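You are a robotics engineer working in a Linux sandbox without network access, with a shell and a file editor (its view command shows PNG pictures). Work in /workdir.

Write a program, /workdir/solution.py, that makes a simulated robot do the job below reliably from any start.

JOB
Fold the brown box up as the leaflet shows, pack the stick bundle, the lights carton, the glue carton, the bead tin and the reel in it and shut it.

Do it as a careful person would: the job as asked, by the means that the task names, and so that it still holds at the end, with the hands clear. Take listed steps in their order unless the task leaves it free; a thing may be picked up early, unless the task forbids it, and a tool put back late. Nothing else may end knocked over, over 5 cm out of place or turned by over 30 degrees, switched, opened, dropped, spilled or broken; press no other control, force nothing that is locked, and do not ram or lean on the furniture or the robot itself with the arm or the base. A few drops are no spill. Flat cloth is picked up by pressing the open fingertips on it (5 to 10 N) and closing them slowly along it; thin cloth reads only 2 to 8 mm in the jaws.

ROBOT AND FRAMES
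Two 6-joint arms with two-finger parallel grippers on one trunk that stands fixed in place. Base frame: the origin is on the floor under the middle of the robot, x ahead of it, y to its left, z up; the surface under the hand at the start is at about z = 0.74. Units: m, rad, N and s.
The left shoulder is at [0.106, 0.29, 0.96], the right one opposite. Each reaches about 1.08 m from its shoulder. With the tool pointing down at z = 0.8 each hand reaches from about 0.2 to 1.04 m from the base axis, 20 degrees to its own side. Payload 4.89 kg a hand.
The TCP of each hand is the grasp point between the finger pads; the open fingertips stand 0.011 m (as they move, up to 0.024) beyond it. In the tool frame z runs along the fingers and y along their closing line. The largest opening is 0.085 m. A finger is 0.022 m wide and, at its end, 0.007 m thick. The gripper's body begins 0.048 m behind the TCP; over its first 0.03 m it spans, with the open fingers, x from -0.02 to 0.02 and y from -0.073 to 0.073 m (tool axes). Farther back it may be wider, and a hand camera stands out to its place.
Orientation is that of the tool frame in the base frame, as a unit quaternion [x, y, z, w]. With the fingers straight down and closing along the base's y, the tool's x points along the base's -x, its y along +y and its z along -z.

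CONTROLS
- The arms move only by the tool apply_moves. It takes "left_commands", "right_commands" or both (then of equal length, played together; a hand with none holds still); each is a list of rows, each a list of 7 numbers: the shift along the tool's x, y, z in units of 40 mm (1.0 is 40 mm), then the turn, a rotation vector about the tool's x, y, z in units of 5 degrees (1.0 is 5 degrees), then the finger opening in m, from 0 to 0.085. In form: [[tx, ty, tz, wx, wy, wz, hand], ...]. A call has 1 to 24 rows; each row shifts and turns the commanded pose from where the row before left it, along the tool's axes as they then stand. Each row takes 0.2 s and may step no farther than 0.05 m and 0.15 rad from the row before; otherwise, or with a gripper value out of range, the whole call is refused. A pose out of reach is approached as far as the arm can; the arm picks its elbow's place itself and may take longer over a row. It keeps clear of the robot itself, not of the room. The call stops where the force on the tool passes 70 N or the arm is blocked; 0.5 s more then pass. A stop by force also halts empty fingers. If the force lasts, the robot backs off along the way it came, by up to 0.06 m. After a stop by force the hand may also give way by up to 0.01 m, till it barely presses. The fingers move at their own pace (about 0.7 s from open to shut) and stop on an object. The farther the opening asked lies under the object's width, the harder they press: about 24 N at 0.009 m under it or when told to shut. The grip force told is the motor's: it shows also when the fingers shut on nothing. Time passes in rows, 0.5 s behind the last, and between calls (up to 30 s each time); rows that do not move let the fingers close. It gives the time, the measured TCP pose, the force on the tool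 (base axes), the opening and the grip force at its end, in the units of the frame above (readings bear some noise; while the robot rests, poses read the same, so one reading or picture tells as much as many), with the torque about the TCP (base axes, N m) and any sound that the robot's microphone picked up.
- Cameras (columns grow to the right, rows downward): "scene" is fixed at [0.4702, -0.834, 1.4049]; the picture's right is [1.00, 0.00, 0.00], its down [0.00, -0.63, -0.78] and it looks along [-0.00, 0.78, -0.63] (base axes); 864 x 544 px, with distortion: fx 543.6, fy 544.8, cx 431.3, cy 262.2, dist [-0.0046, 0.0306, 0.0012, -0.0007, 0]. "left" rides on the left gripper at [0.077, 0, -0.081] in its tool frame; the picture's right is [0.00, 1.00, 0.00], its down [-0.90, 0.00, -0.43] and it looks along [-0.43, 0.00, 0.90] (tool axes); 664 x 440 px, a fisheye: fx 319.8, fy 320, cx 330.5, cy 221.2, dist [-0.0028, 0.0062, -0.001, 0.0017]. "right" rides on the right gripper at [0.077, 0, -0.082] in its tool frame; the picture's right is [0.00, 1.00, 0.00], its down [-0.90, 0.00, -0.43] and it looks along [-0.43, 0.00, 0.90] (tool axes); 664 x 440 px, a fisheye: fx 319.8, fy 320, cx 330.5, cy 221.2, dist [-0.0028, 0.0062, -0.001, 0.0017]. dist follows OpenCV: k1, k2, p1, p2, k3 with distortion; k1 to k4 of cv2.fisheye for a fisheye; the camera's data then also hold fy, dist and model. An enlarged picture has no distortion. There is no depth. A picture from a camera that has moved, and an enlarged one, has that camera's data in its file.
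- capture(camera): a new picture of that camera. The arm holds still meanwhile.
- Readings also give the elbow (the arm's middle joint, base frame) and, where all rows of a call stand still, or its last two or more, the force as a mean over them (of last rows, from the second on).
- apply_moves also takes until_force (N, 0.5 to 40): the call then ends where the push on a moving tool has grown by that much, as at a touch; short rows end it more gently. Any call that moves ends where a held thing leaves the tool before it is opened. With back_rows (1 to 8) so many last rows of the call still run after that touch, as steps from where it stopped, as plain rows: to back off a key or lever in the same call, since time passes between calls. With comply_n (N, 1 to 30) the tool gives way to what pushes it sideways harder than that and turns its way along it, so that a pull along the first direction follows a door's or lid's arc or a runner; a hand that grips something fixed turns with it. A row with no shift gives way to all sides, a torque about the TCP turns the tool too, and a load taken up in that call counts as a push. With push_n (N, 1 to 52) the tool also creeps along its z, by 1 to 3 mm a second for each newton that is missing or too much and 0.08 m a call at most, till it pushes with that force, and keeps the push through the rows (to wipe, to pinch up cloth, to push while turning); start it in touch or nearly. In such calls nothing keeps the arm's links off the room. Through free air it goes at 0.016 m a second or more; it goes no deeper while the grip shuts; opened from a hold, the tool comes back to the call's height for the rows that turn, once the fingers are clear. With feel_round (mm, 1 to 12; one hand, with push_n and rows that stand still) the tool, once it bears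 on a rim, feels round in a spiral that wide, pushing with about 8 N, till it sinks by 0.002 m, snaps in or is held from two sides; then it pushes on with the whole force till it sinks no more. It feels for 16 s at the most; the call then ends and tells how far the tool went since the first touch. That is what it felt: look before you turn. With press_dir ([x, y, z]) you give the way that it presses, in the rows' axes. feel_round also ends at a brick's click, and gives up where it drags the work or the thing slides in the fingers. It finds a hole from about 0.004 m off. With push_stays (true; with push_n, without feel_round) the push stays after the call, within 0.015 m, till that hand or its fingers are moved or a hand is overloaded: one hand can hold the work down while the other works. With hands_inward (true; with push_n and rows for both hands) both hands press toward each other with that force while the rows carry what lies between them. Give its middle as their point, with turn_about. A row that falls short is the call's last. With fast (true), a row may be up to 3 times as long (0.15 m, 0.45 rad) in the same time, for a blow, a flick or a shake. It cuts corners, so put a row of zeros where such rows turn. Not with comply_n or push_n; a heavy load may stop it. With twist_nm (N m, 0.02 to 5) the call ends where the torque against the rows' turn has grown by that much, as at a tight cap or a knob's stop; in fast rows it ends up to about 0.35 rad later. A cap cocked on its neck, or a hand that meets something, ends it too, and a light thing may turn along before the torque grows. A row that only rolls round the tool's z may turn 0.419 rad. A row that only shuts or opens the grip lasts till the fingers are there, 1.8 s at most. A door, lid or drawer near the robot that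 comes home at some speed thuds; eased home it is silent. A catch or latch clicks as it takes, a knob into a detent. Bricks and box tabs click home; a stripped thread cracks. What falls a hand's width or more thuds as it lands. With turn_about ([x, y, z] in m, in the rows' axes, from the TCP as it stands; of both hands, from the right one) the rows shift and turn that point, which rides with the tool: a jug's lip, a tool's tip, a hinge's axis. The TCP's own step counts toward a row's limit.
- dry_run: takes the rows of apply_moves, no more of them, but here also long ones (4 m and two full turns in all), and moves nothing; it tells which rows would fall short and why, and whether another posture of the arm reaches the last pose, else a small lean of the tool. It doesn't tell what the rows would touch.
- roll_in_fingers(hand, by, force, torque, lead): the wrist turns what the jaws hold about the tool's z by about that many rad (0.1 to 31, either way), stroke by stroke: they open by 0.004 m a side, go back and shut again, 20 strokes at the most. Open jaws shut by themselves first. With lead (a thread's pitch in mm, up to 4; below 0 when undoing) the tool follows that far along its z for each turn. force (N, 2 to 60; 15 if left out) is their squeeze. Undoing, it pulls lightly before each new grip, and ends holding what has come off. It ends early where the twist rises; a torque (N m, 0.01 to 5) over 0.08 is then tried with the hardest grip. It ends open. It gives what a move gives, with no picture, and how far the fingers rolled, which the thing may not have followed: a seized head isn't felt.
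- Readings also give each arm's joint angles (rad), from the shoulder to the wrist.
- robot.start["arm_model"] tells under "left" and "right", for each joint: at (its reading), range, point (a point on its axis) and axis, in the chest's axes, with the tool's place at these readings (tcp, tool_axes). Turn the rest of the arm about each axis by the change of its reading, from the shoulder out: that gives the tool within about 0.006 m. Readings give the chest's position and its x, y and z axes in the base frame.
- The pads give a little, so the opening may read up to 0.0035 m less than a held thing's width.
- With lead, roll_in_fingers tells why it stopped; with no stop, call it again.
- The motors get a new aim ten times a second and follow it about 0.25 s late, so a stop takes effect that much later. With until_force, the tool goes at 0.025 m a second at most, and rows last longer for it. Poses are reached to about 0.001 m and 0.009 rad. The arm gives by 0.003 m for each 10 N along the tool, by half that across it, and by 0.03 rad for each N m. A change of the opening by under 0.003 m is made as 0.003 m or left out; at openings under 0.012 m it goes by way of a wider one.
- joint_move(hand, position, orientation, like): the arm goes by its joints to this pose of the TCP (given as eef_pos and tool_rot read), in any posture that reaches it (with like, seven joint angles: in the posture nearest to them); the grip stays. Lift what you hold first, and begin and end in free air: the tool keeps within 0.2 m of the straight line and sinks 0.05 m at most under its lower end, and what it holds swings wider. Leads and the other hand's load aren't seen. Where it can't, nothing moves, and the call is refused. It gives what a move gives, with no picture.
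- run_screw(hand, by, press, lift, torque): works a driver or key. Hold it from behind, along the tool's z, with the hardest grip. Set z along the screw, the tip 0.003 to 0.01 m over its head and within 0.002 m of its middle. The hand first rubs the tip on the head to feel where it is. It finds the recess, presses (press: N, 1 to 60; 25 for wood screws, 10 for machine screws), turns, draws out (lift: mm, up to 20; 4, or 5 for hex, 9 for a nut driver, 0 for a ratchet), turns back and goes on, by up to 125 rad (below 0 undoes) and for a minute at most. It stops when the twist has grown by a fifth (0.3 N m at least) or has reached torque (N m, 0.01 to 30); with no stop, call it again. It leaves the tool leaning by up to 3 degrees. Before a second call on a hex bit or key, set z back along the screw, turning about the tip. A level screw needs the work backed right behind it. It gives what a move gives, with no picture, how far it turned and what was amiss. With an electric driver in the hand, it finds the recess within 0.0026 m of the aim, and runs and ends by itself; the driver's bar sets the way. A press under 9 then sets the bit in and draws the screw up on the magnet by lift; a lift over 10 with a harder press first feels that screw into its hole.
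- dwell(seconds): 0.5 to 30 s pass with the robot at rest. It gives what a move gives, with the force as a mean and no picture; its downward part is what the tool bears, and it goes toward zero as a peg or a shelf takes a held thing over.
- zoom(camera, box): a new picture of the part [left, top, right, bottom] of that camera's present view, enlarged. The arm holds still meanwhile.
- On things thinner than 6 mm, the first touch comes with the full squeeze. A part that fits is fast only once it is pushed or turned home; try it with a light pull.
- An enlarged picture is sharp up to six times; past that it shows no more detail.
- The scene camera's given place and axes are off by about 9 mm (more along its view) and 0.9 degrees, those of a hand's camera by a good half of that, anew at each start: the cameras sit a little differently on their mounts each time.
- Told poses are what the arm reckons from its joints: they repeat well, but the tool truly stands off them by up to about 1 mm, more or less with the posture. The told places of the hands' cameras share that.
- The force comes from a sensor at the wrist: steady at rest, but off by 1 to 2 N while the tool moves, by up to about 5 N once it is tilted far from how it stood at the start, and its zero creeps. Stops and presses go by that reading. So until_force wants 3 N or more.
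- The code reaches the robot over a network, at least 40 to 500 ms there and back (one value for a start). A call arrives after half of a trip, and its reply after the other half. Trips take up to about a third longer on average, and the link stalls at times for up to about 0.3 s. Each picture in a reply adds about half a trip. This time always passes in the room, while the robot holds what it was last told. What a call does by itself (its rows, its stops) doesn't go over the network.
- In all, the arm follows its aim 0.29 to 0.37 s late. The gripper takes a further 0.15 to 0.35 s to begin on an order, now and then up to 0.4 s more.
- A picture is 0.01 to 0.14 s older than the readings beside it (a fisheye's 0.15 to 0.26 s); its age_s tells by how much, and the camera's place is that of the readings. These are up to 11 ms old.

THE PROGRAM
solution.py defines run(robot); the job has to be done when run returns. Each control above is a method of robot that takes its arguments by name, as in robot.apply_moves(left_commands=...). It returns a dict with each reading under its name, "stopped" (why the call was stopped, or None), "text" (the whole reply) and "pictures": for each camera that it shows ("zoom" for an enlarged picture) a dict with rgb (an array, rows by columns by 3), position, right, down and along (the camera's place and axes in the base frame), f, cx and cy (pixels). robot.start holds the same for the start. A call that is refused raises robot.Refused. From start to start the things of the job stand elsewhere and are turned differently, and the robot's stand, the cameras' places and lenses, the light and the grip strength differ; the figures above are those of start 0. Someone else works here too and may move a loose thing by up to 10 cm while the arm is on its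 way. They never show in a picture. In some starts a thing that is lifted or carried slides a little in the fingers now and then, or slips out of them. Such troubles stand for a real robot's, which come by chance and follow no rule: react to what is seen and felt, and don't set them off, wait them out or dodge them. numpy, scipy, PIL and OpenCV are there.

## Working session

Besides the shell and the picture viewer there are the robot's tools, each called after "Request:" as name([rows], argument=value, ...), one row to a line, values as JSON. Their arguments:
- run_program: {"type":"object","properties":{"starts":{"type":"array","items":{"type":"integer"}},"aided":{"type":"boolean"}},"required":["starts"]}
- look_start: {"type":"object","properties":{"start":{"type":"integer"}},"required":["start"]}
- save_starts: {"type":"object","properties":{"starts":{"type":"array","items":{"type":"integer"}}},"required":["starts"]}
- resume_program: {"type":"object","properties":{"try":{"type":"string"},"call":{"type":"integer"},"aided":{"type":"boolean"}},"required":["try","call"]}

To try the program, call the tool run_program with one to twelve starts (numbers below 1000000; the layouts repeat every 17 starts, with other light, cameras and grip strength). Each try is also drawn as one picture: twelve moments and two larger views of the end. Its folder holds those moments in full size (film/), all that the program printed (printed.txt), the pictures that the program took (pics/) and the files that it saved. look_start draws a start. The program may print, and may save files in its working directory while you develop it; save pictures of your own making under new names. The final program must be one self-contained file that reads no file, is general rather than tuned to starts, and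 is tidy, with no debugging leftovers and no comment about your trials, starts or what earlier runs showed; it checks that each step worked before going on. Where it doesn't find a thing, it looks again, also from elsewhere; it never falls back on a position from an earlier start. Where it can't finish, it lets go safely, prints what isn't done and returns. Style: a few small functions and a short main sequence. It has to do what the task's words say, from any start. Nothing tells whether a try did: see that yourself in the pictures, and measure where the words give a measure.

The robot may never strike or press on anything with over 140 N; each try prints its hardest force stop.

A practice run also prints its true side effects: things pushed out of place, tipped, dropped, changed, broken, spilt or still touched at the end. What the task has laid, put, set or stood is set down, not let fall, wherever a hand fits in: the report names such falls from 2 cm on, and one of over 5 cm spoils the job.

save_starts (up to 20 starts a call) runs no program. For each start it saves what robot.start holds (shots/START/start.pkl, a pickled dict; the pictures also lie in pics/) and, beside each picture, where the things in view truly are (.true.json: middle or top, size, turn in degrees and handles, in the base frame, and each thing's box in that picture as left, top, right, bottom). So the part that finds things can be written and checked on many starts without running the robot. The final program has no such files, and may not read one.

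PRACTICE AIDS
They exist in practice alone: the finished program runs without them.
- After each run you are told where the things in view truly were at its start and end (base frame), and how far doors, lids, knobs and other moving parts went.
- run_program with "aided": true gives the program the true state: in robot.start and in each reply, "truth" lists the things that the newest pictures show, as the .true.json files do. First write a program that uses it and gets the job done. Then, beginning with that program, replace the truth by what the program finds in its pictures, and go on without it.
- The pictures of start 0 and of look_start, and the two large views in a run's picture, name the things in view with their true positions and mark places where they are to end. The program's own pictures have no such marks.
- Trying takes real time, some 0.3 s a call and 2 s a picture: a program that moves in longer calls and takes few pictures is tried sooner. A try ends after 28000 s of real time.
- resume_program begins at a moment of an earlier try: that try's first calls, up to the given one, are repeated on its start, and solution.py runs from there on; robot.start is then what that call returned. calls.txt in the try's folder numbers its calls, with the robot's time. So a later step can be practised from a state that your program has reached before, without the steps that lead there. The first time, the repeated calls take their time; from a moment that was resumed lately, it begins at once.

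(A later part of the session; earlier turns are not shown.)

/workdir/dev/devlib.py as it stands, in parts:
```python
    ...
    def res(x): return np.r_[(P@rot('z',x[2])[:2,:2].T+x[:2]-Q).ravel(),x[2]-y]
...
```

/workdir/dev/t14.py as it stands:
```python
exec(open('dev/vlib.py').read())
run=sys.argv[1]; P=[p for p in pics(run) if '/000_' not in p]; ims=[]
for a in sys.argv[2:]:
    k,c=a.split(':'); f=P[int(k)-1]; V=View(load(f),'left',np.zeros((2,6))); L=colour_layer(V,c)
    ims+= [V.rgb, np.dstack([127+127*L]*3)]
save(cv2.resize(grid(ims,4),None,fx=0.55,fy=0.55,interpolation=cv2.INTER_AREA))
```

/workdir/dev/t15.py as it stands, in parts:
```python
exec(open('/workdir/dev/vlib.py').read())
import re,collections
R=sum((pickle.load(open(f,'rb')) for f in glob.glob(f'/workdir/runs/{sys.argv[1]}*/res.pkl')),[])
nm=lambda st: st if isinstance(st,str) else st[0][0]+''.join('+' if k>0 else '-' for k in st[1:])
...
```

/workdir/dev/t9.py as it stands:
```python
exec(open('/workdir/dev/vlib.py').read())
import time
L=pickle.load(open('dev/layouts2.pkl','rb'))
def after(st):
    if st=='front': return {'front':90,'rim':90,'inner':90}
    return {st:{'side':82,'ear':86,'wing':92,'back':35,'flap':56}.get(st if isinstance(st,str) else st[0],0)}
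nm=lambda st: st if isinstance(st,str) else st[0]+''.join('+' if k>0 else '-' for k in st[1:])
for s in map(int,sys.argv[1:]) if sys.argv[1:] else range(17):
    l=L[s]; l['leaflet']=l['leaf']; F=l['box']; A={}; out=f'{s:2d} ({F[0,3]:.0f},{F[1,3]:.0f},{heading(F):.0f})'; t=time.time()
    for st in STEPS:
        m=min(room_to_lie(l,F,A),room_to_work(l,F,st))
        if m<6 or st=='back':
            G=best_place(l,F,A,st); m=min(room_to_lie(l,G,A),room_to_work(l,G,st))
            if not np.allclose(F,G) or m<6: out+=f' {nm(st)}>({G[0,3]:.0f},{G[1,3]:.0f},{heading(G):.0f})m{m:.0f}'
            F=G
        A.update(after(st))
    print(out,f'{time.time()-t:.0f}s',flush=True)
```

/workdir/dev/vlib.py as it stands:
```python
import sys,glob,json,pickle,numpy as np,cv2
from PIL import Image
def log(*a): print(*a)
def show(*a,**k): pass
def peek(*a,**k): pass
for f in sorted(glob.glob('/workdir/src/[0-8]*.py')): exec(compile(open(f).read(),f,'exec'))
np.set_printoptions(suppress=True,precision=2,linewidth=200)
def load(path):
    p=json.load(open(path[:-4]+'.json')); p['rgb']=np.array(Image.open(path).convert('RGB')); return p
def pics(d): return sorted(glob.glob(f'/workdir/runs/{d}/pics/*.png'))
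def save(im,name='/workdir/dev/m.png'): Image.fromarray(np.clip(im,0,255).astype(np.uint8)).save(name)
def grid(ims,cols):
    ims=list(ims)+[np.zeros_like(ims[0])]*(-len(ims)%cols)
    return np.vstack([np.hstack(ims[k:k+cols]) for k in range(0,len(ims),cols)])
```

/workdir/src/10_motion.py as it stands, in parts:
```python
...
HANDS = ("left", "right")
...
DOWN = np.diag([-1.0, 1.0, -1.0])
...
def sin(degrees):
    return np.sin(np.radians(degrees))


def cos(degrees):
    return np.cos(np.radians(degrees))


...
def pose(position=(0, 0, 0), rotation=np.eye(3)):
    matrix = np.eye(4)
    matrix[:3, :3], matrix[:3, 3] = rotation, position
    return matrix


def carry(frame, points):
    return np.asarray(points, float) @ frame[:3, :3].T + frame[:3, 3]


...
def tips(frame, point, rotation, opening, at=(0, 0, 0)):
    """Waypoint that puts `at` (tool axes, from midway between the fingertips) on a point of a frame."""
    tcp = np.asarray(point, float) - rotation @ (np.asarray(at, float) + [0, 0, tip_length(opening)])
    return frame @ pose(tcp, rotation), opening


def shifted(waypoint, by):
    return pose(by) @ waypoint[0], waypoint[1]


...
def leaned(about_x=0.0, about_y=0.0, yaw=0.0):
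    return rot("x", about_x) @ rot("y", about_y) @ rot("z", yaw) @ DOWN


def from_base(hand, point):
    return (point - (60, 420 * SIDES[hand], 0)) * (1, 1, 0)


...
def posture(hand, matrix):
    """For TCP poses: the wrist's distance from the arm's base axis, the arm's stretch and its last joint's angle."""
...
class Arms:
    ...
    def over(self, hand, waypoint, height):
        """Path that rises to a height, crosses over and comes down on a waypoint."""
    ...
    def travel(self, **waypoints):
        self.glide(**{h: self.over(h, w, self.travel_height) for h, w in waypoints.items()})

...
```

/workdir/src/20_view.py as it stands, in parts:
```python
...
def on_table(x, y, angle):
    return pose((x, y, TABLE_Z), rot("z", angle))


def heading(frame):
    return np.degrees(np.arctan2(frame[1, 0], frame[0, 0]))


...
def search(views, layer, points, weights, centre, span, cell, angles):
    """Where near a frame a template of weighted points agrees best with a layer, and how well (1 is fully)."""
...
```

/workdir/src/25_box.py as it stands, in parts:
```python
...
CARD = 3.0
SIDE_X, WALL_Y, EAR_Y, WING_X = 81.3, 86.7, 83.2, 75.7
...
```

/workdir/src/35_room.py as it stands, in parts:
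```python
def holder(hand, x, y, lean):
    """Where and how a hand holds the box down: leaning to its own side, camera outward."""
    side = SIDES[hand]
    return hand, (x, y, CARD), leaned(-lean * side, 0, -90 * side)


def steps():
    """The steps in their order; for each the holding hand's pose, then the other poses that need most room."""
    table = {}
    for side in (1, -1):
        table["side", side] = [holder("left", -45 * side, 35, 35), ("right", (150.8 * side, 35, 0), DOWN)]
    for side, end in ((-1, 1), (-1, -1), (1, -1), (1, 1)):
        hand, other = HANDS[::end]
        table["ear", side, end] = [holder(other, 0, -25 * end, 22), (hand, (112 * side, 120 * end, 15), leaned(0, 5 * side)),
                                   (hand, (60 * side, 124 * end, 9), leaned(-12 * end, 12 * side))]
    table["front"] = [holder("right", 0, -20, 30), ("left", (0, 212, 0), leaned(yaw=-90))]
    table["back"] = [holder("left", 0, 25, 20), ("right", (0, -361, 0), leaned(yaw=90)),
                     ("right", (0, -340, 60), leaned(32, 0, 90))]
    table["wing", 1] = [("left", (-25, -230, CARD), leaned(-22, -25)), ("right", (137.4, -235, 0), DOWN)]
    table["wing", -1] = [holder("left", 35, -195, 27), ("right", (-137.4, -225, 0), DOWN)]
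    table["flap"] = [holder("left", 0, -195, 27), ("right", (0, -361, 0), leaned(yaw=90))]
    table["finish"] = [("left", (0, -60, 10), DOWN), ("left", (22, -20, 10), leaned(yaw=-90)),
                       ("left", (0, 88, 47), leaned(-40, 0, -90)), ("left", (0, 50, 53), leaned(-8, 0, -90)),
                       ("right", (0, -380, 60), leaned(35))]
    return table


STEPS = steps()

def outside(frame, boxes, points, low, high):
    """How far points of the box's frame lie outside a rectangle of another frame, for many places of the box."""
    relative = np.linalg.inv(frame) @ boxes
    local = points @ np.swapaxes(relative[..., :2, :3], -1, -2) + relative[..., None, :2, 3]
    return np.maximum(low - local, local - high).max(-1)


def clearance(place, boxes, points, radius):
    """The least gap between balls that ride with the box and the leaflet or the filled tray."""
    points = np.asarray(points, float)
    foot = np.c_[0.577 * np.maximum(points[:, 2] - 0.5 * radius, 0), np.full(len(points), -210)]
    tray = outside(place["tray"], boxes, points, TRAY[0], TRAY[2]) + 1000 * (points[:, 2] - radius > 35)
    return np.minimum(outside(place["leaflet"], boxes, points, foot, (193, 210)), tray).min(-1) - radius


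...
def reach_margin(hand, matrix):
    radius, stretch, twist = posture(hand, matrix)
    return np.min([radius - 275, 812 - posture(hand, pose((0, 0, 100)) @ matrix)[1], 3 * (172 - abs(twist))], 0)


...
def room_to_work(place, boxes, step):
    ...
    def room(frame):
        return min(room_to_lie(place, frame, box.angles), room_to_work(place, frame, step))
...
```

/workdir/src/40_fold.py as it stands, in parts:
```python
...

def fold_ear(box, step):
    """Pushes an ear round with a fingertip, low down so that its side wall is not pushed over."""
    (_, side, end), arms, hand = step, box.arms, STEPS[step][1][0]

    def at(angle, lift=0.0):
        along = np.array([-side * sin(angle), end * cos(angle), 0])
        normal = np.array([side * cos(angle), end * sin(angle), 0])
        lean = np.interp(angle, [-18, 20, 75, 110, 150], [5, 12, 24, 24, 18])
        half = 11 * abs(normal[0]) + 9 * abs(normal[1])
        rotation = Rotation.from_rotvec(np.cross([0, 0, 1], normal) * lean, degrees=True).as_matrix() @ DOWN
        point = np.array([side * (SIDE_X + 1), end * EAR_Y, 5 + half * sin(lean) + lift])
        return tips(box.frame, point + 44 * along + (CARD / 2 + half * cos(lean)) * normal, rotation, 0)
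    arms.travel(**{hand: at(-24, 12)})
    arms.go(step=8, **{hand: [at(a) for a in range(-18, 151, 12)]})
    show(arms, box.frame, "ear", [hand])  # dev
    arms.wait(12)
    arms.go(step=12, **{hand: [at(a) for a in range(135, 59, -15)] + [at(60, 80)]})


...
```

```bash
cd /workdir && cat > dev/t16.py <<'E'
exec(open('/workdir/dev/vlib.py').read())
import re,collections
import matplotlib; matplotlib.use('Agg'); import matplotlib.pyplot as plt
R=sum((pickle.load(open(f,'rb')) for f in glob.glob(f'/workdir/runs/{sys.argv[1]}*/res.pkl')),[])
nm=lambda st: st if isinstance(st,str) else st[0][0]+''.join('+' if k>0 else '-' for k in st[1:])
fig,ax=plt.subplots(3,4,figsize=(18,11)); ax=dict(zip(STEPS,ax.ravel()))
for step,F,m,bad in R:
    t=' '.join(b[1] for b in bad); c='r' if 'other arm' in t else 'b' if 'body' in t else 'orange' if t else '0.7'
    ax[step].arrow(F[0,3],F[1,3],-14*sin(heading(F)),14*cos(heading(F)),color=c,head_width=4); ax[step].set_title(nm(step))
plt.tight_layout(); plt.savefig('dev/m.png',dpi=80)
E
python3 dev/t16.py 047 2>&1 | tail -3; python3 - <<'E'
import pickle,numpy as np
L=pickle.load(open('/workdir/dev/layouts2.pkl','rb'))
for s in range(17):
    l=L[s]; T=l['table']; h=lambda F: np.degrees(np.arctan2(F[1,0],F[0,0]))
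    f=lambda F: f"({F[0,3]:.0f},{F[1,3]:.0f},{h(F):.0f})"
    print(s,'table',f(T),'box',f(l['box']),'| rel box',f(np.linalg.inv(T)@l['box']),'leaf',f(np.linalg.inv(T)@l['leaf']),'tray',f(np.linalg.inv(T)@l['tray']))
E
```

```text
    import matplotlib; matplotlib.use('Agg'); import matplotlib.pyplot as plt
    ^^^^^^^^^^^^^^^^^
ModuleNotFoundError: No module named 'matplotlib'
0 table (693,-70,0) box (450,-122,-22) | rel box (-243,-52,-22) leaf (0,-63,13) tray (-121,349,78)
1 table (623,-170,0) box (409,-209,-15) | rel box (-214,-39,-15) leaf (0,-19,-4) tray (-194,426,-60)
2 table (682,-215,0) box (473,-197,-14) | rel box (-208,18,-14) leaf (0,-22,-6) tray (-151,392,68)
3 table (660,-112,0) box (388,-61,30) | rel box (-272,51,30) leaf (0,92,-3) tray (-214,380,64)
4 table (697,-102,0) box (443,-126,30) | rel box (-254,-24,30) leaf (8,-65,19) tray (-148,400,17)
5 table (694,-268,0) box (424,-332,8) | rel box (-270,-64,8) leaf (0,107,-13) tray (-234,396,32)
6 table (597,-274,-0) box (327,-293,-6) | rel box (-270,-21,-6) leaf (12,123,-2) tray (-177,357,21)
7 table (582,-135,0) box (426,-205,-3) | rel box (-157,-70,-3) leaf (0,-41,11) tray (-106,414,15)
8 table (656,-113,0) box (418,-98,-3) | rel box (-238,15,-3) leaf (0,11,14) tray (-238,327,-76)
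9 table (746,-228,-0) box (541,-275,-22) | rel box (-205,-49,-21) leaf (8,34,4) tray (-216,425,30)
10 table (692,-116,0) box (461,-133,-0) | rel box (-231,-17,-0) leaf (-8,-51,-13) tray (-200,392,-45)
11 table (958,23,45) box (834,-210,28) | rel box (-252,-77,-16) leaf (-1,-12,-10) tray (-201,370,-6)
12 table (655,-265,0) box (390,-276,20) | rel box (-265,-11,20) leaf (0,101,-4) tray (-241,400,-24)
13 table (635,-115,0) box (447,-117,-26) | rel box (-187,-2,-26) leaf (0,88,5) tray (-204,380,-3)
14 table (759,-224,0) box (477,-279,2) | rel box (-282,-55,2) leaf (0,38,-12) tray (-269,382,40)
15 table (754,-214,0) box (566,-280,8) | rel box (-188,-66,8) leaf (0,-49,6) tray (-109,406,0)
16 table (611,-128,0) box (402,-66,-20) | rel box (-209,62,-20) leaf (0,-19,8) tray (-24,396,-5)
```

```bash
cd /workdir && cat > dev/t16.py <<'E'
exec(open('/workdir/dev/vlib.py').read())
R=sum((pickle.load(open(f,'rb')) for f in glob.glob(f'/workdir/runs/{sys.argv[1]}*/res.pkl')),[])
nm=lambda st: st if isinstance(st,str) else st[0][0]+''.join('+' if k>0 else '-' for k in st[1:])
ims={s:np.full((360,440,3),255,np.uint8) for s in STEPS}; px=lambda x,y:(int((x-280)*0.8),int((50-y)*0.8))
for s,im in ims.items():
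    for x in range(300,801,100): cv2.line(im,px(x,50),px(x,-400),(225,225,225)); cv2.putText(im,str(x),px(x,-395),0,0.4,(0,0,0))
    for y in range(0,-400,-100): cv2.line(im,px(280,y),px(830,y),(225,225,225)); cv2.putText(im,str(y),px(785,y),0,0.4,(0,0,0))
    cv2.putText(im,nm(s),(180,14),0,0.6,(0,0,0),2)
for step,F,m,bad in R:
    t=' '.join(b[1] for b in bad); c=(255,0,0) if 'other arm' in t else (0,0,255) if 'body' in t else (255,160,0) if t else (120,160,120)
    a=px(F[0,3],F[1,3]); cv2.circle(ims[step],a,3,c,-1); cv2.line(ims[step],a,px(F[0,3]-16*sin(heading(F)),F[1,3]+16*cos(heading(F))),c,1,cv2.LINE_AA)
save(grid(ims.values(),4))
E
python3 dev/t16.py 047
```

```text
Traceback (most recent call last):
  File "/workdir/dev/t16.py", line 12, in <module>
    save(grid(ims.values(),4))
         ~~~~^^^^^^^^^^^^^^^^
  File "<string>", line 13, in grid
TypeError: 'dict_values' object is not subscriptable
```

View /workdir/dev/m.png

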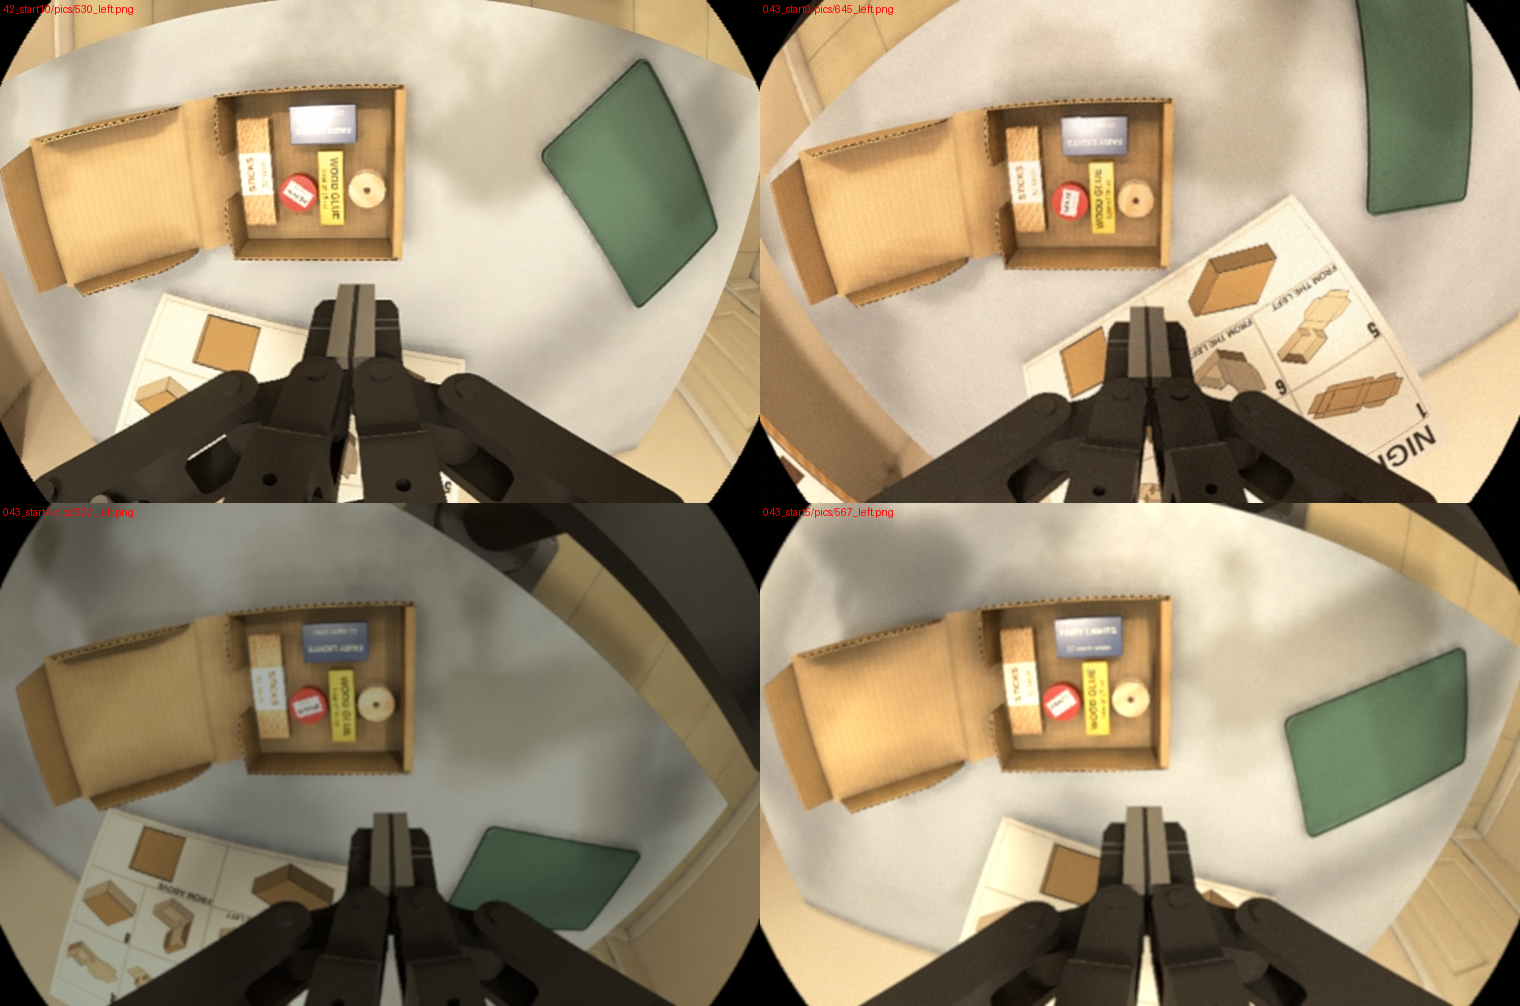

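```bash
cd /workdir && sed -i 's/grid(ims.values(),4)/grid(list(ims.values()),4)/' dev/t16.py && python3 dev/t16.py 047
```

```text
(no output)
```

View /workdir/dev/m.png

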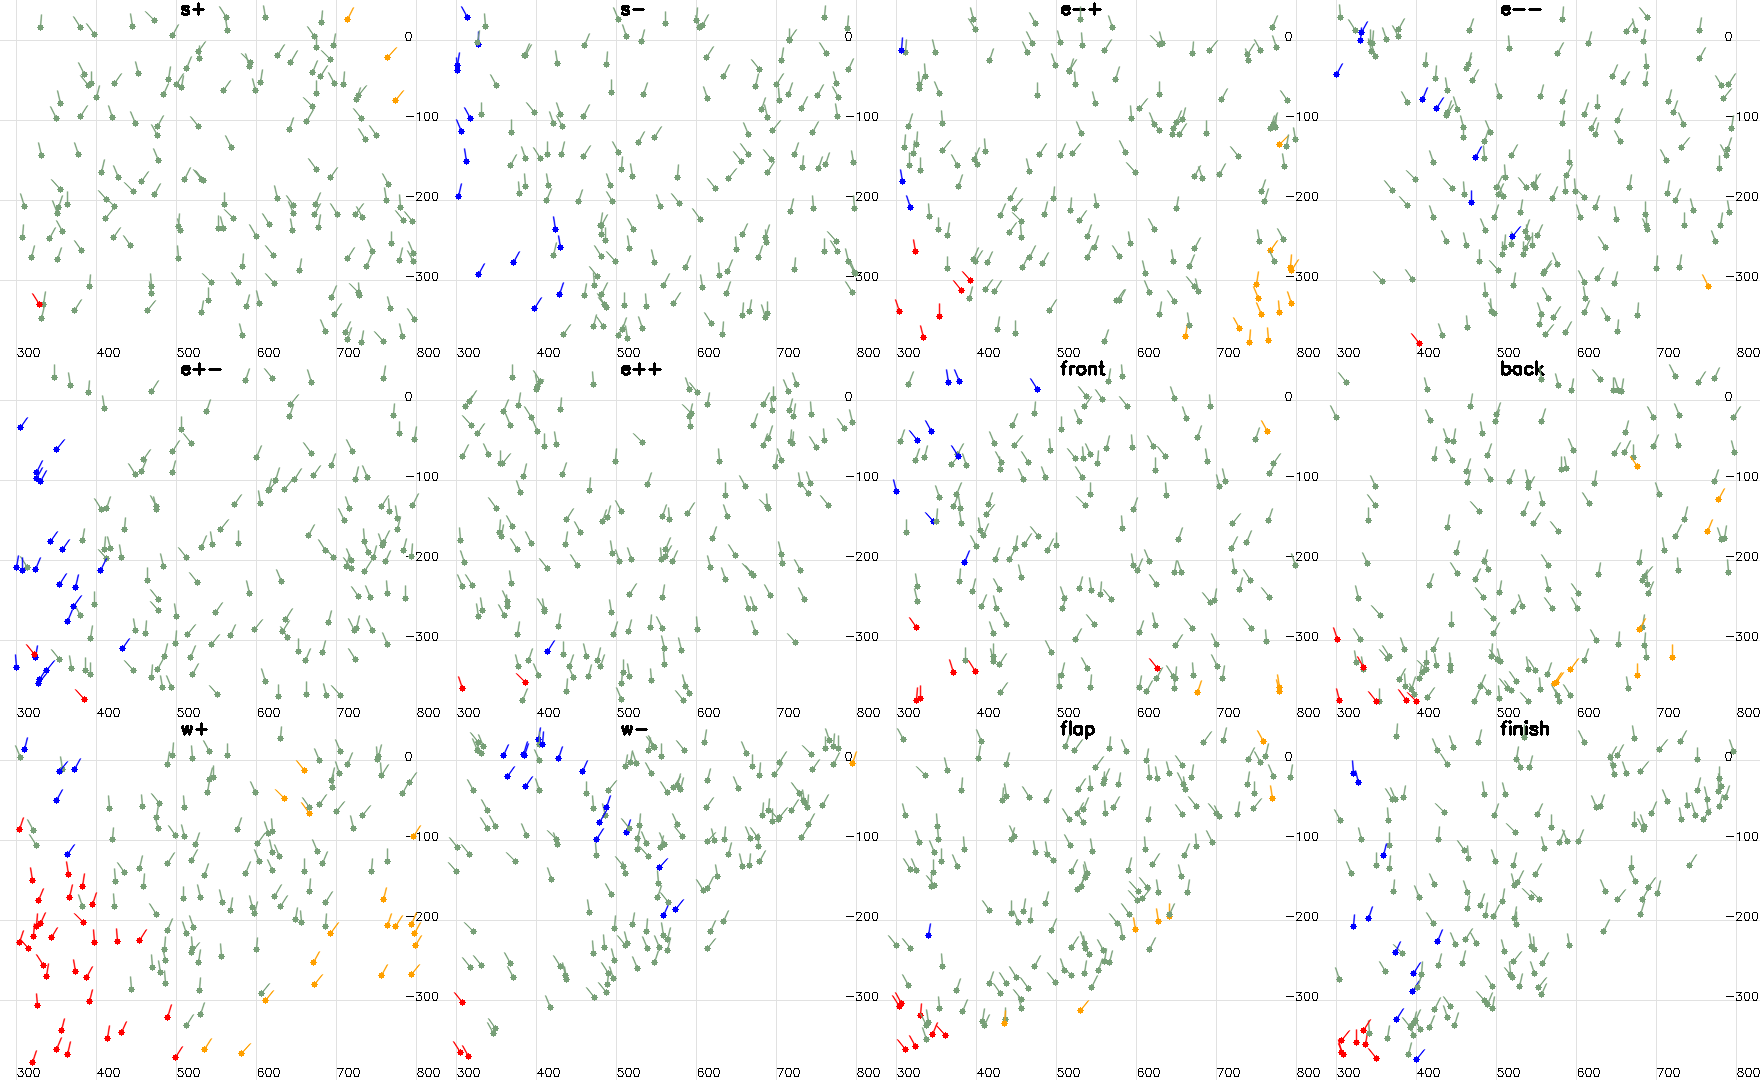

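```bash
cd /workdir && cat > dev/t17.py <<'E'
exec(open('/workdir/dev/vlib.py').read())
import re
R=sum((pickle.load(open(f,'rb')) for f in glob.glob(f'/workdir/runs/{sys.argv[1]}*/res.pkl')),[])
nm=lambda st: st if isinstance(st,str) else st[0][0]+''.join('+' if k>0 else '-' for k in st[1:])
np.set_printoptions(precision=0)
out=[]
for step,F,m,bad in R:
    for h,t,seq in bad[:1]:
        why=re.search(r'\(row \d+: ([^;]*);',t).group(1); k=int(re.findall(r'\d+',t)[0]); sh=float(re.search(r'short by (\S+) m',t).group(1))
        W,tag=seq[k-1]; M=W[h][0]; r,s,tw=posture(h,M)
        if 'body' in why and r>285: out.append(f"B {nm(step)} {h[0]} short {sh*1000:.0f} r={r:.0f} tcp={M[:3,3]} wrist={carry(M,(0,0,-242))} cam={carry(M,(90,0,-98))} {tag[:12]}")
        if 'other' in why and sh<0.012:
            L=W['left'][0]; Rr=W['right'][0]; wl=carry(L,(0,0,-242)); wr=carry(Rr,(0,0,-242))
            out.append(f"O {nm(step)} {h[0]} short {sh*1000:.0f} d={np.linalg.norm(from_base('right',wl)):.0f} dt={np.linalg.norm(from_base('right',L[:3,3])):.0f} wl={wl} wr={wr} {tag[:12]}")
print('\n'.join(sorted(out)))
E
python3 dev/t17.py 047 | tr -s ' '
```

```text
B e-+ l short 45 r=528 tcp=[171. -87. 782.] wrist=[ 154. -100. 1023.] cam=[ 76. -111. 873.] fold_ear/fol
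B e-+ l short 55 r=581 tcp=[ 170. -140. 770.] wrist=[ 154. -153. 1011.] cam=[ 80. -178. 860.] fold_ear/fol
B e-- r short 42 r=420 tcp=[172. -30. 782.] wrist=[ 160. -12. 1023.] cam=[ 91. 24. 873.] fold_ear/fol
B e-- r short 43 r=365 tcp=[140. -79. 782.] wrist=[ 128. -61. 1023.] cam=[ 59. -24. 873.] fold_ear/fol
B front l short 10 r=397 tcp=[202. 1. 771.] wrist=[107. 26. 992.] cam=[102. 67. 828.] lift_edge/ra
B front l short 4 r=351 tcp=[201. 109. 766.] wrist=[ 165. 85. 1005.] cam=[136. 174. 863.] lift_edge/ra
B s- r short 61 r=426 tcp=[173. -9. 763.] wrist=[ 173. -9. 1005.] cam=[ 91. -46. 861.] lift_edge/ov
B s- r short 61 r=460 tcp=[159. 29. 763.] wrist=[ 159. 29. 1005.] cam=[ 72. 51. 861.] lift_edge/ov
B s- r short 62 r=299 tcp=[ 158. -137. 763.] wrist=[ 158. -137. 1005.] cam=[ 68. -143. 861.] lift_edge/ov
B s- r short 62 r=306 tcp=[ 162. -131. 763.] wrist=[ 162. -131. 1005.] cam=[ 75. -108. 861.] lift_edge/ov
B s- r short 62 r=307 tcp=[ 161. -130. 763.] wrist=[ 161. -130. 1005.] cam=[ 75. -156. 861.] lift_edge/ov
B s- r short 62 r=308 tcp=[ 177. -135. 763.] wrist=[ 177. -135. 1005.] cam=[ 95. -173. 861.] lift_edge/ov
B s- r short 62 r=417 tcp=[148. -12. 763.] wrist=[ 148. -12. 1005.] cam=[ 58. -12. 861.] lift_edge/ov
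B s- r short 7 r=467 tcp=[176. 32. 774.] wrist=[ 176. 32. 1016.] cam=[ 86. 39. 872.] lift_edge/ov
B w+ l short 17 r=516 tcp=[ 247. -198. 751.] wrist=[189. -80. 955.] cam=[ 144. -128. 798.] fold/_run_co
B w+ l short 17 r=524 tcp=[ 232. -197. 751.] wrist=[148. -96. 955.] cam=[ 115. -154. 798.] fold/_run_co
B w+ l short 19 r=535 tcp=[ 210. -227. 751.] wrist=[ 162. -105. 955.] cam=[ 113. -150. 798.] fold/_run_co
B w+ l short 19 r=582 tcp=[ 206. -278. 751.] wrist=[ 171. -151. 955.] cam=[ 117. -191. 798.] fold/_run_co
B w+ l short 6 r=472 tcp=[ 191. -169. 769.] wrist=[160. -41. 973.] cam=[105. -79. 816.] fold/_run_co
B w- r short 62 r=295 tcp=[ 136. -135. 763.] wrist=[ 136. -135. 1005.] cam=[ 58. -89. 861.] lift_edge/ov
B w- r short 62 r=296 tcp=[ 144. -136. 763.] wrist=[ 144. -136. 1005.] cam=[ 74. -79. 861.] lift_edge/ov
B w- r short 62 r=305 tcp=[ 120. -121. 763.] wrist=[ 120. -121. 1005.] cam=[ 51. -63. 861.] lift_edge/ov
O back l short 6 d=286 dt=276 wl=[ 221. -183. 1190.] wr=[ 369. -670. 1256.] press_down/f
O front r short 8 d=442 dt=498 wl=[ 494. -337. 1027.] wr=[ 689. -270. 1017.] lock_front/f
O w+ l short 11 d=265 dt=343 wl=[ 323. -388. 1043.] wr=[ 377. -600. 1256.] fold/_run_co
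O w+ l short 4 d=302 dt=252 wl=[ 191. -148. 1173.] wr=[ 292. -465. 1239.] fold
O w+ r short 4 d=318 dt=449 wl=[ 377. -399. 955.] wr=[ 610. -255. 1005.] lift_edge/ov
```

```bash
cd /workdir && python3 - <<'E'
p='src/35_room.py'; s=open(p).read()
a=s.index('def steps():'); b=s.index('STEPS = steps()')
s=s[:a]+'''def ear_push(side, end, angle):
    """Where and how a fingertip pushes an ear: low down, so that its side wall is not pushed over."""
    along = np.array([-side * sin(angle), end * cos(angle), 0])
    normal = np.array([side * cos(angle), end * sin(angle), 0])
    lean = np.interp(angle, [-18, 20, 75, 110, 150], [5, 12, 24, 24, 18])
    half = 11 * abs(normal[0]) + 9 * abs(normal[1])
    corner = np.array([side * (SIDE_X + 1), end * EAR_Y, 5 + half * sin(lean)])
    turn = Rotation.from_rotvec(np.cross([0, 0, 1], normal) * lean, degrees=True).as_matrix()
    return corner + 44 * along + (CARD / 2 + half * cos(lean)) * normal, turn @ DOWN


def steps():
    """The steps in their order; for each the holding hand's pose, then the other poses that need most room."""
    table = {}
    for side in (1, -1):
        table["side", side] = [holder("left", -45 * side, 35, 35), ("right", (150.8 * side, 35, 0), DOWN),
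                               ("right", (132 * side, 35, 5), leaned(-10 * side))]
    for side, end in ((-1, 1), (-1, -1), (1, -1), (1, 1)):
        hand, other = HANDS[::end]
        table["ear", side, end] = [holder(other, 0, -25 * end, 22),
                                   *((hand, *ear_push(side, end, angle)) for angle in range(-24, 151, 29))]
    table["front"] = [holder("right", 0, -20, 30), ("left", (0, 212, 0), leaned(yaw=-90)),
                      ("left", (0, 195, 20), leaned(-24, -10, -90)), ("left", (-35, 75, 60), leaned(0, -15))]
    table["back"] = [holder("left", 0, 25, 20), ("right", (0, -361, 0), leaned(yaw=90)),
                     ("right", (0, -340, 60), leaned(32, 0, 90))]
    table["wing", 1] = [("left", (-25, -230, CARD), leaned(-22, -25)), ("right", (137.4, -235, 0), DOWN),
                        ("right", (45, -235, 20), DOWN), ("left", (0, -10, 110), leaned(-10, 0, -90))]
    table["wing", -1] = [holder("left", 35, -195, 27), ("right", (-137.4, -225, 0), DOWN),
                         ("right", (-118, -225, 5), leaned(10))]
    table["flap"] = [holder("left", 0, -195, 27), ("right", (0, -361, 0), leaned(yaw=90)), ("right", (0, -290, 40), DOWN)]
    table["finish"] = [("left", (0, -60, 10), DOWN), ("left", (22, -20, 10), leaned(yaw=-90)),
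                       ("left", (0, 88, 47), leaned(-40, 0, -90)), ("left", (0, 50, 53), leaned(-8, 0, -90)),
                       *(("right", (0, y, z), leaned(35)) for y, z in ((-380, 60), (-240, 170), (-130, 190), (-60, 110)))]
    return table


'''+s[b:]
s=s.replace('''    """The least gap between balls that ride with the box and the leaflet or the filled tray."""''','''    """The least gap between balls that ride with the box and the leaflet, the filled tray or the robot's bench."""''')
s=s.replace('''    return np.minimum(outside(place["leaflet"], boxes, points, foot, (193, 210)), tray).min(-1) - radius''','''    bench = outside(np.eye(4), boxes, points, (-999, -999), (160, 999)) + 1000 * (points[:, 2] - radius > 60)
    return np.min([outside(place["leaflet"], boxes, points, foot, (193, 210)), tray, bench], (0, -1)) - radius''')
s=s.replace('''    radius, stretch, twist = posture(hand, matrix)
    return np.min([radius - 275, 812 - posture(hand, pose((0, 0, 100)) @ matrix)[1], 3 * (172 - abs(twist))], 0)''','''    """How far a pose is from the arm's limits and from the other arm's base."""
    radius, _, twist = posture(hand, matrix)
    stretch, other = posture(hand, pose((0, 0, 100)) @ matrix)[1], posture(HANDS[hand == "left"], matrix)[0]
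    return np.min([radius - 275, 812 - stretch, 3 * (172 - abs(twist)), (other - 310) / 2], 0)''')
open(p,'w').write(s)
p='src/40_fold.py'; s=open(p).read()
a=s.index('def fold_ear(box, step):'); b=s.index('    arms.travel(**{hand: at(-24, 12)})')
s=s[:a]+'''def fold_ear(box, step):
    def at(angle, lift=0.0):
        return shifted(tips(box.frame, *ear_push(*step[1:], angle), 0), (0, 0, lift))
    arms, hand = box.arms, STEPS[step][1][0]
'''+s[b:]
open(p,'w').write(s)
E
cat > dev/t18.py <<'E'
exec(open('/workdir/dev/vlib.py').read())
import re
R=sum((pickle.load(open(f,'rb')) for f in glob.glob(f'/workdir/runs/{sys.argv[1]}*/res.pkl')),[])
nm=lambda st: st if isinstance(st,str) else st[0][0]+''.join('+' if k>0 else '-' for k in st[1:])
far=on_table(5000,5000,0); place={'tray':far,'leaflet':far,'table':on_table(590,-100,0)}
lost={}; 
for step,F,m,bad in sorted(R,key=lambda r:nm(r[0])):
    m=room_to_work(place,F,step); 
    bad=[(h,t,seq) for h,t,seq in bad if seq[int(re.findall(r'\d+',t)[0])-1][1]!='lead' or 'joint 3' not in t]
    if not bad and m<0: lost.setdefault(nm(step),[]).append(round(m))
    if bad and m>0:
        h,t,seq=bad[0]; k=int(re.findall(r'\d+',t)[0]); W,tag=seq[k-1]
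        print(nm(step),(round(F[0,3]),round(F[1,3]),round(heading(F))),round(m),h[0],tag,re.search(r'\(row \d+: ([^;]*;[^;]*) m',t).group(1)[-32:],np.round(posture(h,W[h][0])),carry(np.linalg.inv(F),W[h][0][:3,3]).round())
print({k:sorted(v) for k,v in lost.items()})
E
python3 dev/t18.py 047
```

```text
e++ (414, -314, -36) 6 r press_down/fold the robot's body; short by 0.013 [281. 148.  81.] [  0. -34.  17.]
e+- (433, -311, -32) 1 r fold_ear/fold the robot's body; short by 0.003 [277. 145.   2.] [ 33. -86.  32.]
e-+ (307, -13, -2) 5 l fold_ear/fold the robot's body; short by 0.006 [279. 149.  27.] [-55. 125.  32.]
e-- (426, -86, -30) 1 r fold_ear/fold the robot's body; short by 0.008 [276. 148. -45.] [ -44. -113.   32.]
e-- (331, -1, -5) 2 r fold_ear/fold the robot's body; short by 0.013 [277. 148. -34.] [ -55. -125.   32.]
e-- (469, -204, -4) 1 r fold_ear/fold  the robot's body; short by 0.01 [275. 145.  11.] [ -79. -132.   32.]
finish (328, -28, 12) 14 l shut/_run_code the robot's body; short by 0.011 [275. 146. -60.] [  0. 121.  77.]
finish (322, -17, 8) 14 l shut/_run_code the robot's body; short by 0.013 [277. 146. -70.] [  0. 121.  77.]
flap (362, -344, 42) 17 l fold et the other arm; short by 0.093 [691. 630.  62.] [-10. 102. 252.]
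flap (760, 23, 30) 19 r lift_edge/overfold/fold at the shoulder); short by 0.009 [929. 823. 127.] [   6. -352.   35.]
front (627, -336, 39) 16 r lock_front/fold_front/fold et the other arm; short by 0.008 [647. 544. 127.] [49. 75. 47.]
front (386, -203, -19) 10 r press_down/fold the robot's body; short by 0.004 [285. 151.  83.] [  0. -32.  16.]
front (477, 13, 31) 6 l lift_edge/raise_front/fold_front/fold the robot's body; short by 0.002 [275. 145. -44.] [ -3. 212.  34.]
front (677, -366, -18) 11 l raise_front/fold_front/fold at the shoulder); short by 0.007 [924. 823. -71.] [  0.  87. 113.]
front (378, -70, 34) 13 l raise_front/fold_front/fold the robot's body; short by 0.018 [272. 145. -26.] [  0. 203.  49.]
front (300, -115, 10) 8 l lift_edge/raise_front/fold_front/fold the robot's body; short by 0.001 [276. 147. -41.] [ -3. 212.  34.]
front (765, -40, 32) 84 r lock_front/fold_front/fold at the shoulder); short by 0.012 [901. 823. 108.] [ 49. -36. 183.]
s- (430, -260, 7) 0 r lift_edge/overfold/fold the robot's body; short by 0.007 [264. 135.   3.] [-142.   32.   26.]
s- (424, -237, 8) 5 r lift_edge/overfold/fold the robot's body; short by 0.003 [269. 141.  -0.] [-142.   32.   26.]
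w+ (636, -48, 44) 18 r lift_edge/overfold/fold at the shoulder); short by 0.005 [893. 822.  29.] [ 139. -236.  230.]
w+ (667, -66, 38) 13 r lift_edge/overfold/fold at the shoulder); short by 0.011 [897. 826.  26.] [ 139. -236.  230.]
w+ (661, -14, 37) 4 r lift_edge/overfold/fold at the shoulder); short by 0.024 [907. 836.  22.] [ 139. -236.  230.]
w+ (384, -204, 42) 4 r lift_edge/overfold/fold et the other arm; short by 0.004 [574. 460.  36.] [ 129. -232.   26.]
w- (513, -90, -20) 0 r lift_edge/overfold/fold the robot's body; short by 0.006 [271. 144.  -6.] [-130. -231.   30.]
w- (489, -59, -15) 1 r lift_edge/overfold/fold the robot's body; short by 0.006 [272. 145.  -4.] [-130. -231.   30.]
w- (554, -135, -40) 1 r lift_edge/overfold/fold the robot's body; short by 0.005 [274. 144. -35.] [-130. -231.   30.]
w- (559, -195, -26) 2 r lift_edge/overfold/fold the robot's body; short by 0.002 [266. 137.  -8.] [-129. -228.   26.]
w- (316, -371, 28) 6 l fold et the other arm; short by 0.086 [679. 619.  48.] [  7. 102. 252.]
w- (305, -365, 32) 2 l fold et the other arm; short by 0.121 [676. 615.  53.] [  8. 102. 252.]
w- (308, -304, 38) 10 l level_base/fold et the other arm; short by 0.063 [645. 539.  11.] [-0. 87. 83.]
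{'back': [-10, -5], 'e++': [0], 'e+-': [-7], 'e-+': [-25, -14, -13, -11, -10, -10, -8, -6, -6, -5, -3, -2, -1], 'e--': [-4], 'finish': [-17, -16, -14, -12, -8, -7, -5, -4], 'flap': [-10, -9, -8, -5, -5, -2], 'front': [-25, -16, -12, -10, -8, -6, -5], 's+': [-10, -6], 's-': [-10, -10, -7], 'w+': [-34, -31, -31, -27, -22, -22, -21, -15, -14, -13, -12, -11, -10, -8, -7, -5, -5, -2, 0]}
```

```bash
cd /workdir && python3 - <<'E'
p='src/35_room.py'; s=open(p).read()
s=s.replace('(132 * side, 35, 5)','(142 * side, 35, 5)').replace('(-118, -225, 5)','(-128, -225, 5)')
s=s.replace('''("left", (0, 195, 20), leaned(-24, -10, -90)), ("left", (-35, 75, 60), leaned(0, -15))]''','''("left", (0, 200, 20), leaned(-26, -10, -90)), ("left", (-35, 75, 60), leaned(0, -15)),
                      ("right", (45, 20, 80), leaned(15, 10, 90))]''')
s=s.replace('''("right", (45, -235, 20), DOWN), ("left", (0, -10, 110), leaned(-10, 0, -90))]''','''("right", (45, -235, 20), DOWN), ("right", (137, -235, 100), DOWN),
                        ("left", (0, -10, 110), leaned(-10, 0, -90))]''')
s=s.replace('''("right", (0, -361, 0), leaned(yaw=90)), ("right", (0, -290, 40), DOWN)]''','''("right", (0, -361, 0), leaned(yaw=90)),
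                     ("right", (0, -290, 40), DOWN), ("right", (0, -361, 100), DOWN)]''')
s=s.replace('("left", (0, 88, 47), leaned(-40, 0, -90))','("left", (0, 105, 55), leaned(-40, 0, -90))')
s=s.replace('radius - 275','radius - 278')
open(p,'w').write(s)
E
python3 dev/t18.py 047 | cut -c1-110; python3 dev/t9.py
```

```text
e++ (414, -314, -36) 3 r press_down/fold the robot's body; short by 0.013 [281. 148.  81.] [  0. -34.  17.]
e-+ (307, -13, -2) 2 l fold_ear/fold the robot's body; short by 0.006 [279. 149.  27.] [-55. 125.  32.]
flap (362, -344, 42) 17 l fold et the other arm; short by 0.093 [691. 630.  62.] [-10. 102. 252.]
front (627, -336, 39) 16 r lock_front/fold_front/fold et the other arm; short by 0.008 [647. 544. 127.] [49. 7
front (386, -203, -19) 7 r press_down/fold the robot's body; short by 0.004 [285. 151.  83.] [  0. -32.  16.]
front (677, -366, -18) 11 l raise_front/fold_front/fold at the shoulder); short by 0.007 [924. 823. -71.] [  0
w+ (384, -204, 42) 4 r lift_edge/overfold/fold et the other arm; short by 0.004 [574. 460.  36.] [ 129. -232. 
w- (316, -371, 28) 6 l fold et the other arm; short by 0.086 [679. 619.  48.] [  7. 102. 252.]
w- (305, -365, 32) 2 l fold et the other arm; short by 0.121 [676. 615.  53.] [  8. 102. 252.]
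w- (308, -304, 38) 10 l level_base/fold et the other arm; short by 0.063 [645. 539.  11.] [-0. 87. 83.]
{'back': [-10, -5], 'e++': [0], 'e+-': [-7], 'e-+': [-25, -14, -13, -11, -10, -10, -8, -6, -6, -5, -3, -2, -1]
 0 (450,-122,-22) ear-->(491,-127,-22)m22 back>(541,-83,-22)m19 12s
 1 (409,-209,-15) ear-->(465,-79,-15)m23 wing->(514,-51,-15)m17 12s
 2 (473,-197,-14) ear-->(529,-180,-14)m35 wing->(548,-185,-14)m21 12s
 3 (388,-61,30) side->(435,-160,30)m16 12s
 4 (443,-126,30) side->(470,-133,30)m15 13s
 5 (424,-332,8) side->(478,-283,8)m20 front>(458,-286,8)m17 wing+>(513,-248,8)m14 18s
 6 (327,-293,-6) side->(498,-291,-6)m15 ear++>(454,-326,-6)m14 back>(500,-271,-6)m18 wing+>(517,-202,-6)m3 wing->(509,-181,-6)m12 19s
 7 (426,-205,-3) side+>(397,-193,-3)m14 ear-->(430,-135,11)m16 wing+>(333,39,11)m14 wing->(430,-84,11)m16 20s
 8 (418,-98,-3) side+>(467,-121,-3)m16 wing+>(497,-113,-3)m15 13s
 9 (541,-275,-22) ear++>(563,-219,-22)m15 wing->(581,-227,-22)m15 10s
10 (461,-133,-0) wing+>(481,-83,-0)m14 5s
11 (834,-210,28) side+>(765,-168,28)m14 side->(787,-144,28)m15 ear+->(740,-204,28)m19 back>(700,-89,28)m13 wing+>(669,-95,28)m11 wing->(747,-29,28)m3 flap>(700,-89,28)m16 finish>(656,-113,28)m17 26s
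12 (390,-276,20) side->(485,-273,20)m14 ear+->(459,-261,20)m18 wing+>(456,-252,20)m2 19s
13 (447,-117,-26) ear-->(483,-134,-1)m40 wing+>(503,-134,-1)m14 11s
14 (477,-279,2) side->(526,-257,2)m15 12s
15 (566,-280,8) back>(531,-244,8)m84 5s
16 (402,-66,-20) ear-->(446,-92,5)m17 wing+>(441,-43,5)m16 12s
```

```bash
cd /workdir && grep -A60 '== stick' runs/043_start0/log.txt | grep -v "STOP\|grip\|set " | cut -c1-100 | head -42; python3 dev/t14.py 043_start0 48:wood 49:wood 56:wood 58:wood 68:yellow 69:yellow 83:wood 84:wood
```

```text
== stick bundle 1177.3 call 433
  not seen stick bundle 0.53
  not seen stick bundle 0.53
  not seen stick bundle 0.49
  not seen stick bundle 0.43
  see#57 stick bundle 0.66 672,266,78 err 2.4,0.0,-1.0 yaw -0 tilt 0
  see#58 stick bundle 0.85 673,265,79 err 0.9,-0.4,-1.0 yaw 1 tilt 0
  see#59 stick bundle 0.96 672,266,78 err 2.2,0.3,-1.0 yaw 0 tilt 0
  see#60 stick bundle 0.00 672,266,78 err 2.0,1.2,-0.7 yaw 0 tilt 0
  look#61l n=136 542,-136,-21.8 err -0.1,4.4,0.2 back:31/36
== lights carton 1259.1 call 480
  see#63 lights carton 0.83 603,280,-12 err 0.5,1.6,-1.0 yaw 0 tilt 0
  see#64 lights carton 0.59 603,280,-11 err 0.8,1.2,-1.0 yaw 1 tilt 0
  see#65 lights carton 0.43 605,280,-11 err 2.5,1.0,-1.0 yaw 1 tilt 0
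  see#66 lights carton 0.00 604,281,-11 err 1.8,1.6,-0.3 yaw 0 tilt 0
  look#67l n=99 543,-137,-21.8 err 0.9,3.6,0.2 inner:90/86
== glue carton 1303.8 call 503
  not seen glue carton 0.51
  see#71 glue carton 0.81 538,296,80 err 3.9,-0.6,-0.5 yaw 2 tilt 0
  see#72 glue carton 0.83 537,296,78 err 3.5,0.3,-0.5 yaw 0 tilt 0
  see#73 glue carton 1.00 537,295,78 err 3.5,0.3,-0.5 yaw 0 tilt 0
  see#74 glue carton 0.00 536,293,78 err 2.4,0.1,-0.6 yaw 0 tilt 0
  look#75l n=107 542,-137,-21.8 err 0.1,3.4,0.2 inner:90/86
== bead tin 1359.4 call 532
  see#77 bead tin 0.62 480,349,0 err 0.5,1.6,-0.5 yaw 12 tilt 0
  see#78 bead tin 0.59 483,348,0 err 2.5,1.3,-0.5 yaw 12 tilt 0
  see#79 bead tin 0.67 483,349,0 err 2.7,1.5,-0.5 yaw 12 tilt 0
  see#80 bead tin 0.00 483,350,-0 err 2.1,1.9,-1.1 yaw 12 tilt 0
  look#81l n=85 541,-139,-21.8 err 0.1,1.6,0.2 inner:90/86
== reel 1403.9 call 555
  not seen reel 0.52
  see#85 reel 0.75 463,267,0 err -0.1,2.1,-1.0 yaw 12 tilt 0
  see#86 reel 0.90 465,266,0 err 1.6,0.9,-1.0 yaw 12 tilt 0
  see#87 reel 1.00 466,266,0 err 2.6,0.8,-1.0 yaw 12 tilt 0
  see#88 reel 0.00 464,266,0 err 1.5,1.1,-0.7 yaw 11 tilt 0
  look#89l n=72 540,-141,-21.9 err 0.0,-0.3,0.2 inner:90/86
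== shutting the lid 1459.5 call 584
  look#90l n=262 541,-138,-21.8 err 0.4,2.1,0.4 inner:90/86
  brace | l tip=[ 1.  91.7 47.5] F=[-1.2  0.3  5.6] w=40.0 
  look#91r n=256 541,-138,-22.0 err 0.2,2.4,0.0 inner:90/86
  look#92r n=179 543,-135,-22.0 err -0.1,2.2,0.1 e--:85/89 inner:90/87 flap:90/86
t 1542.6
```

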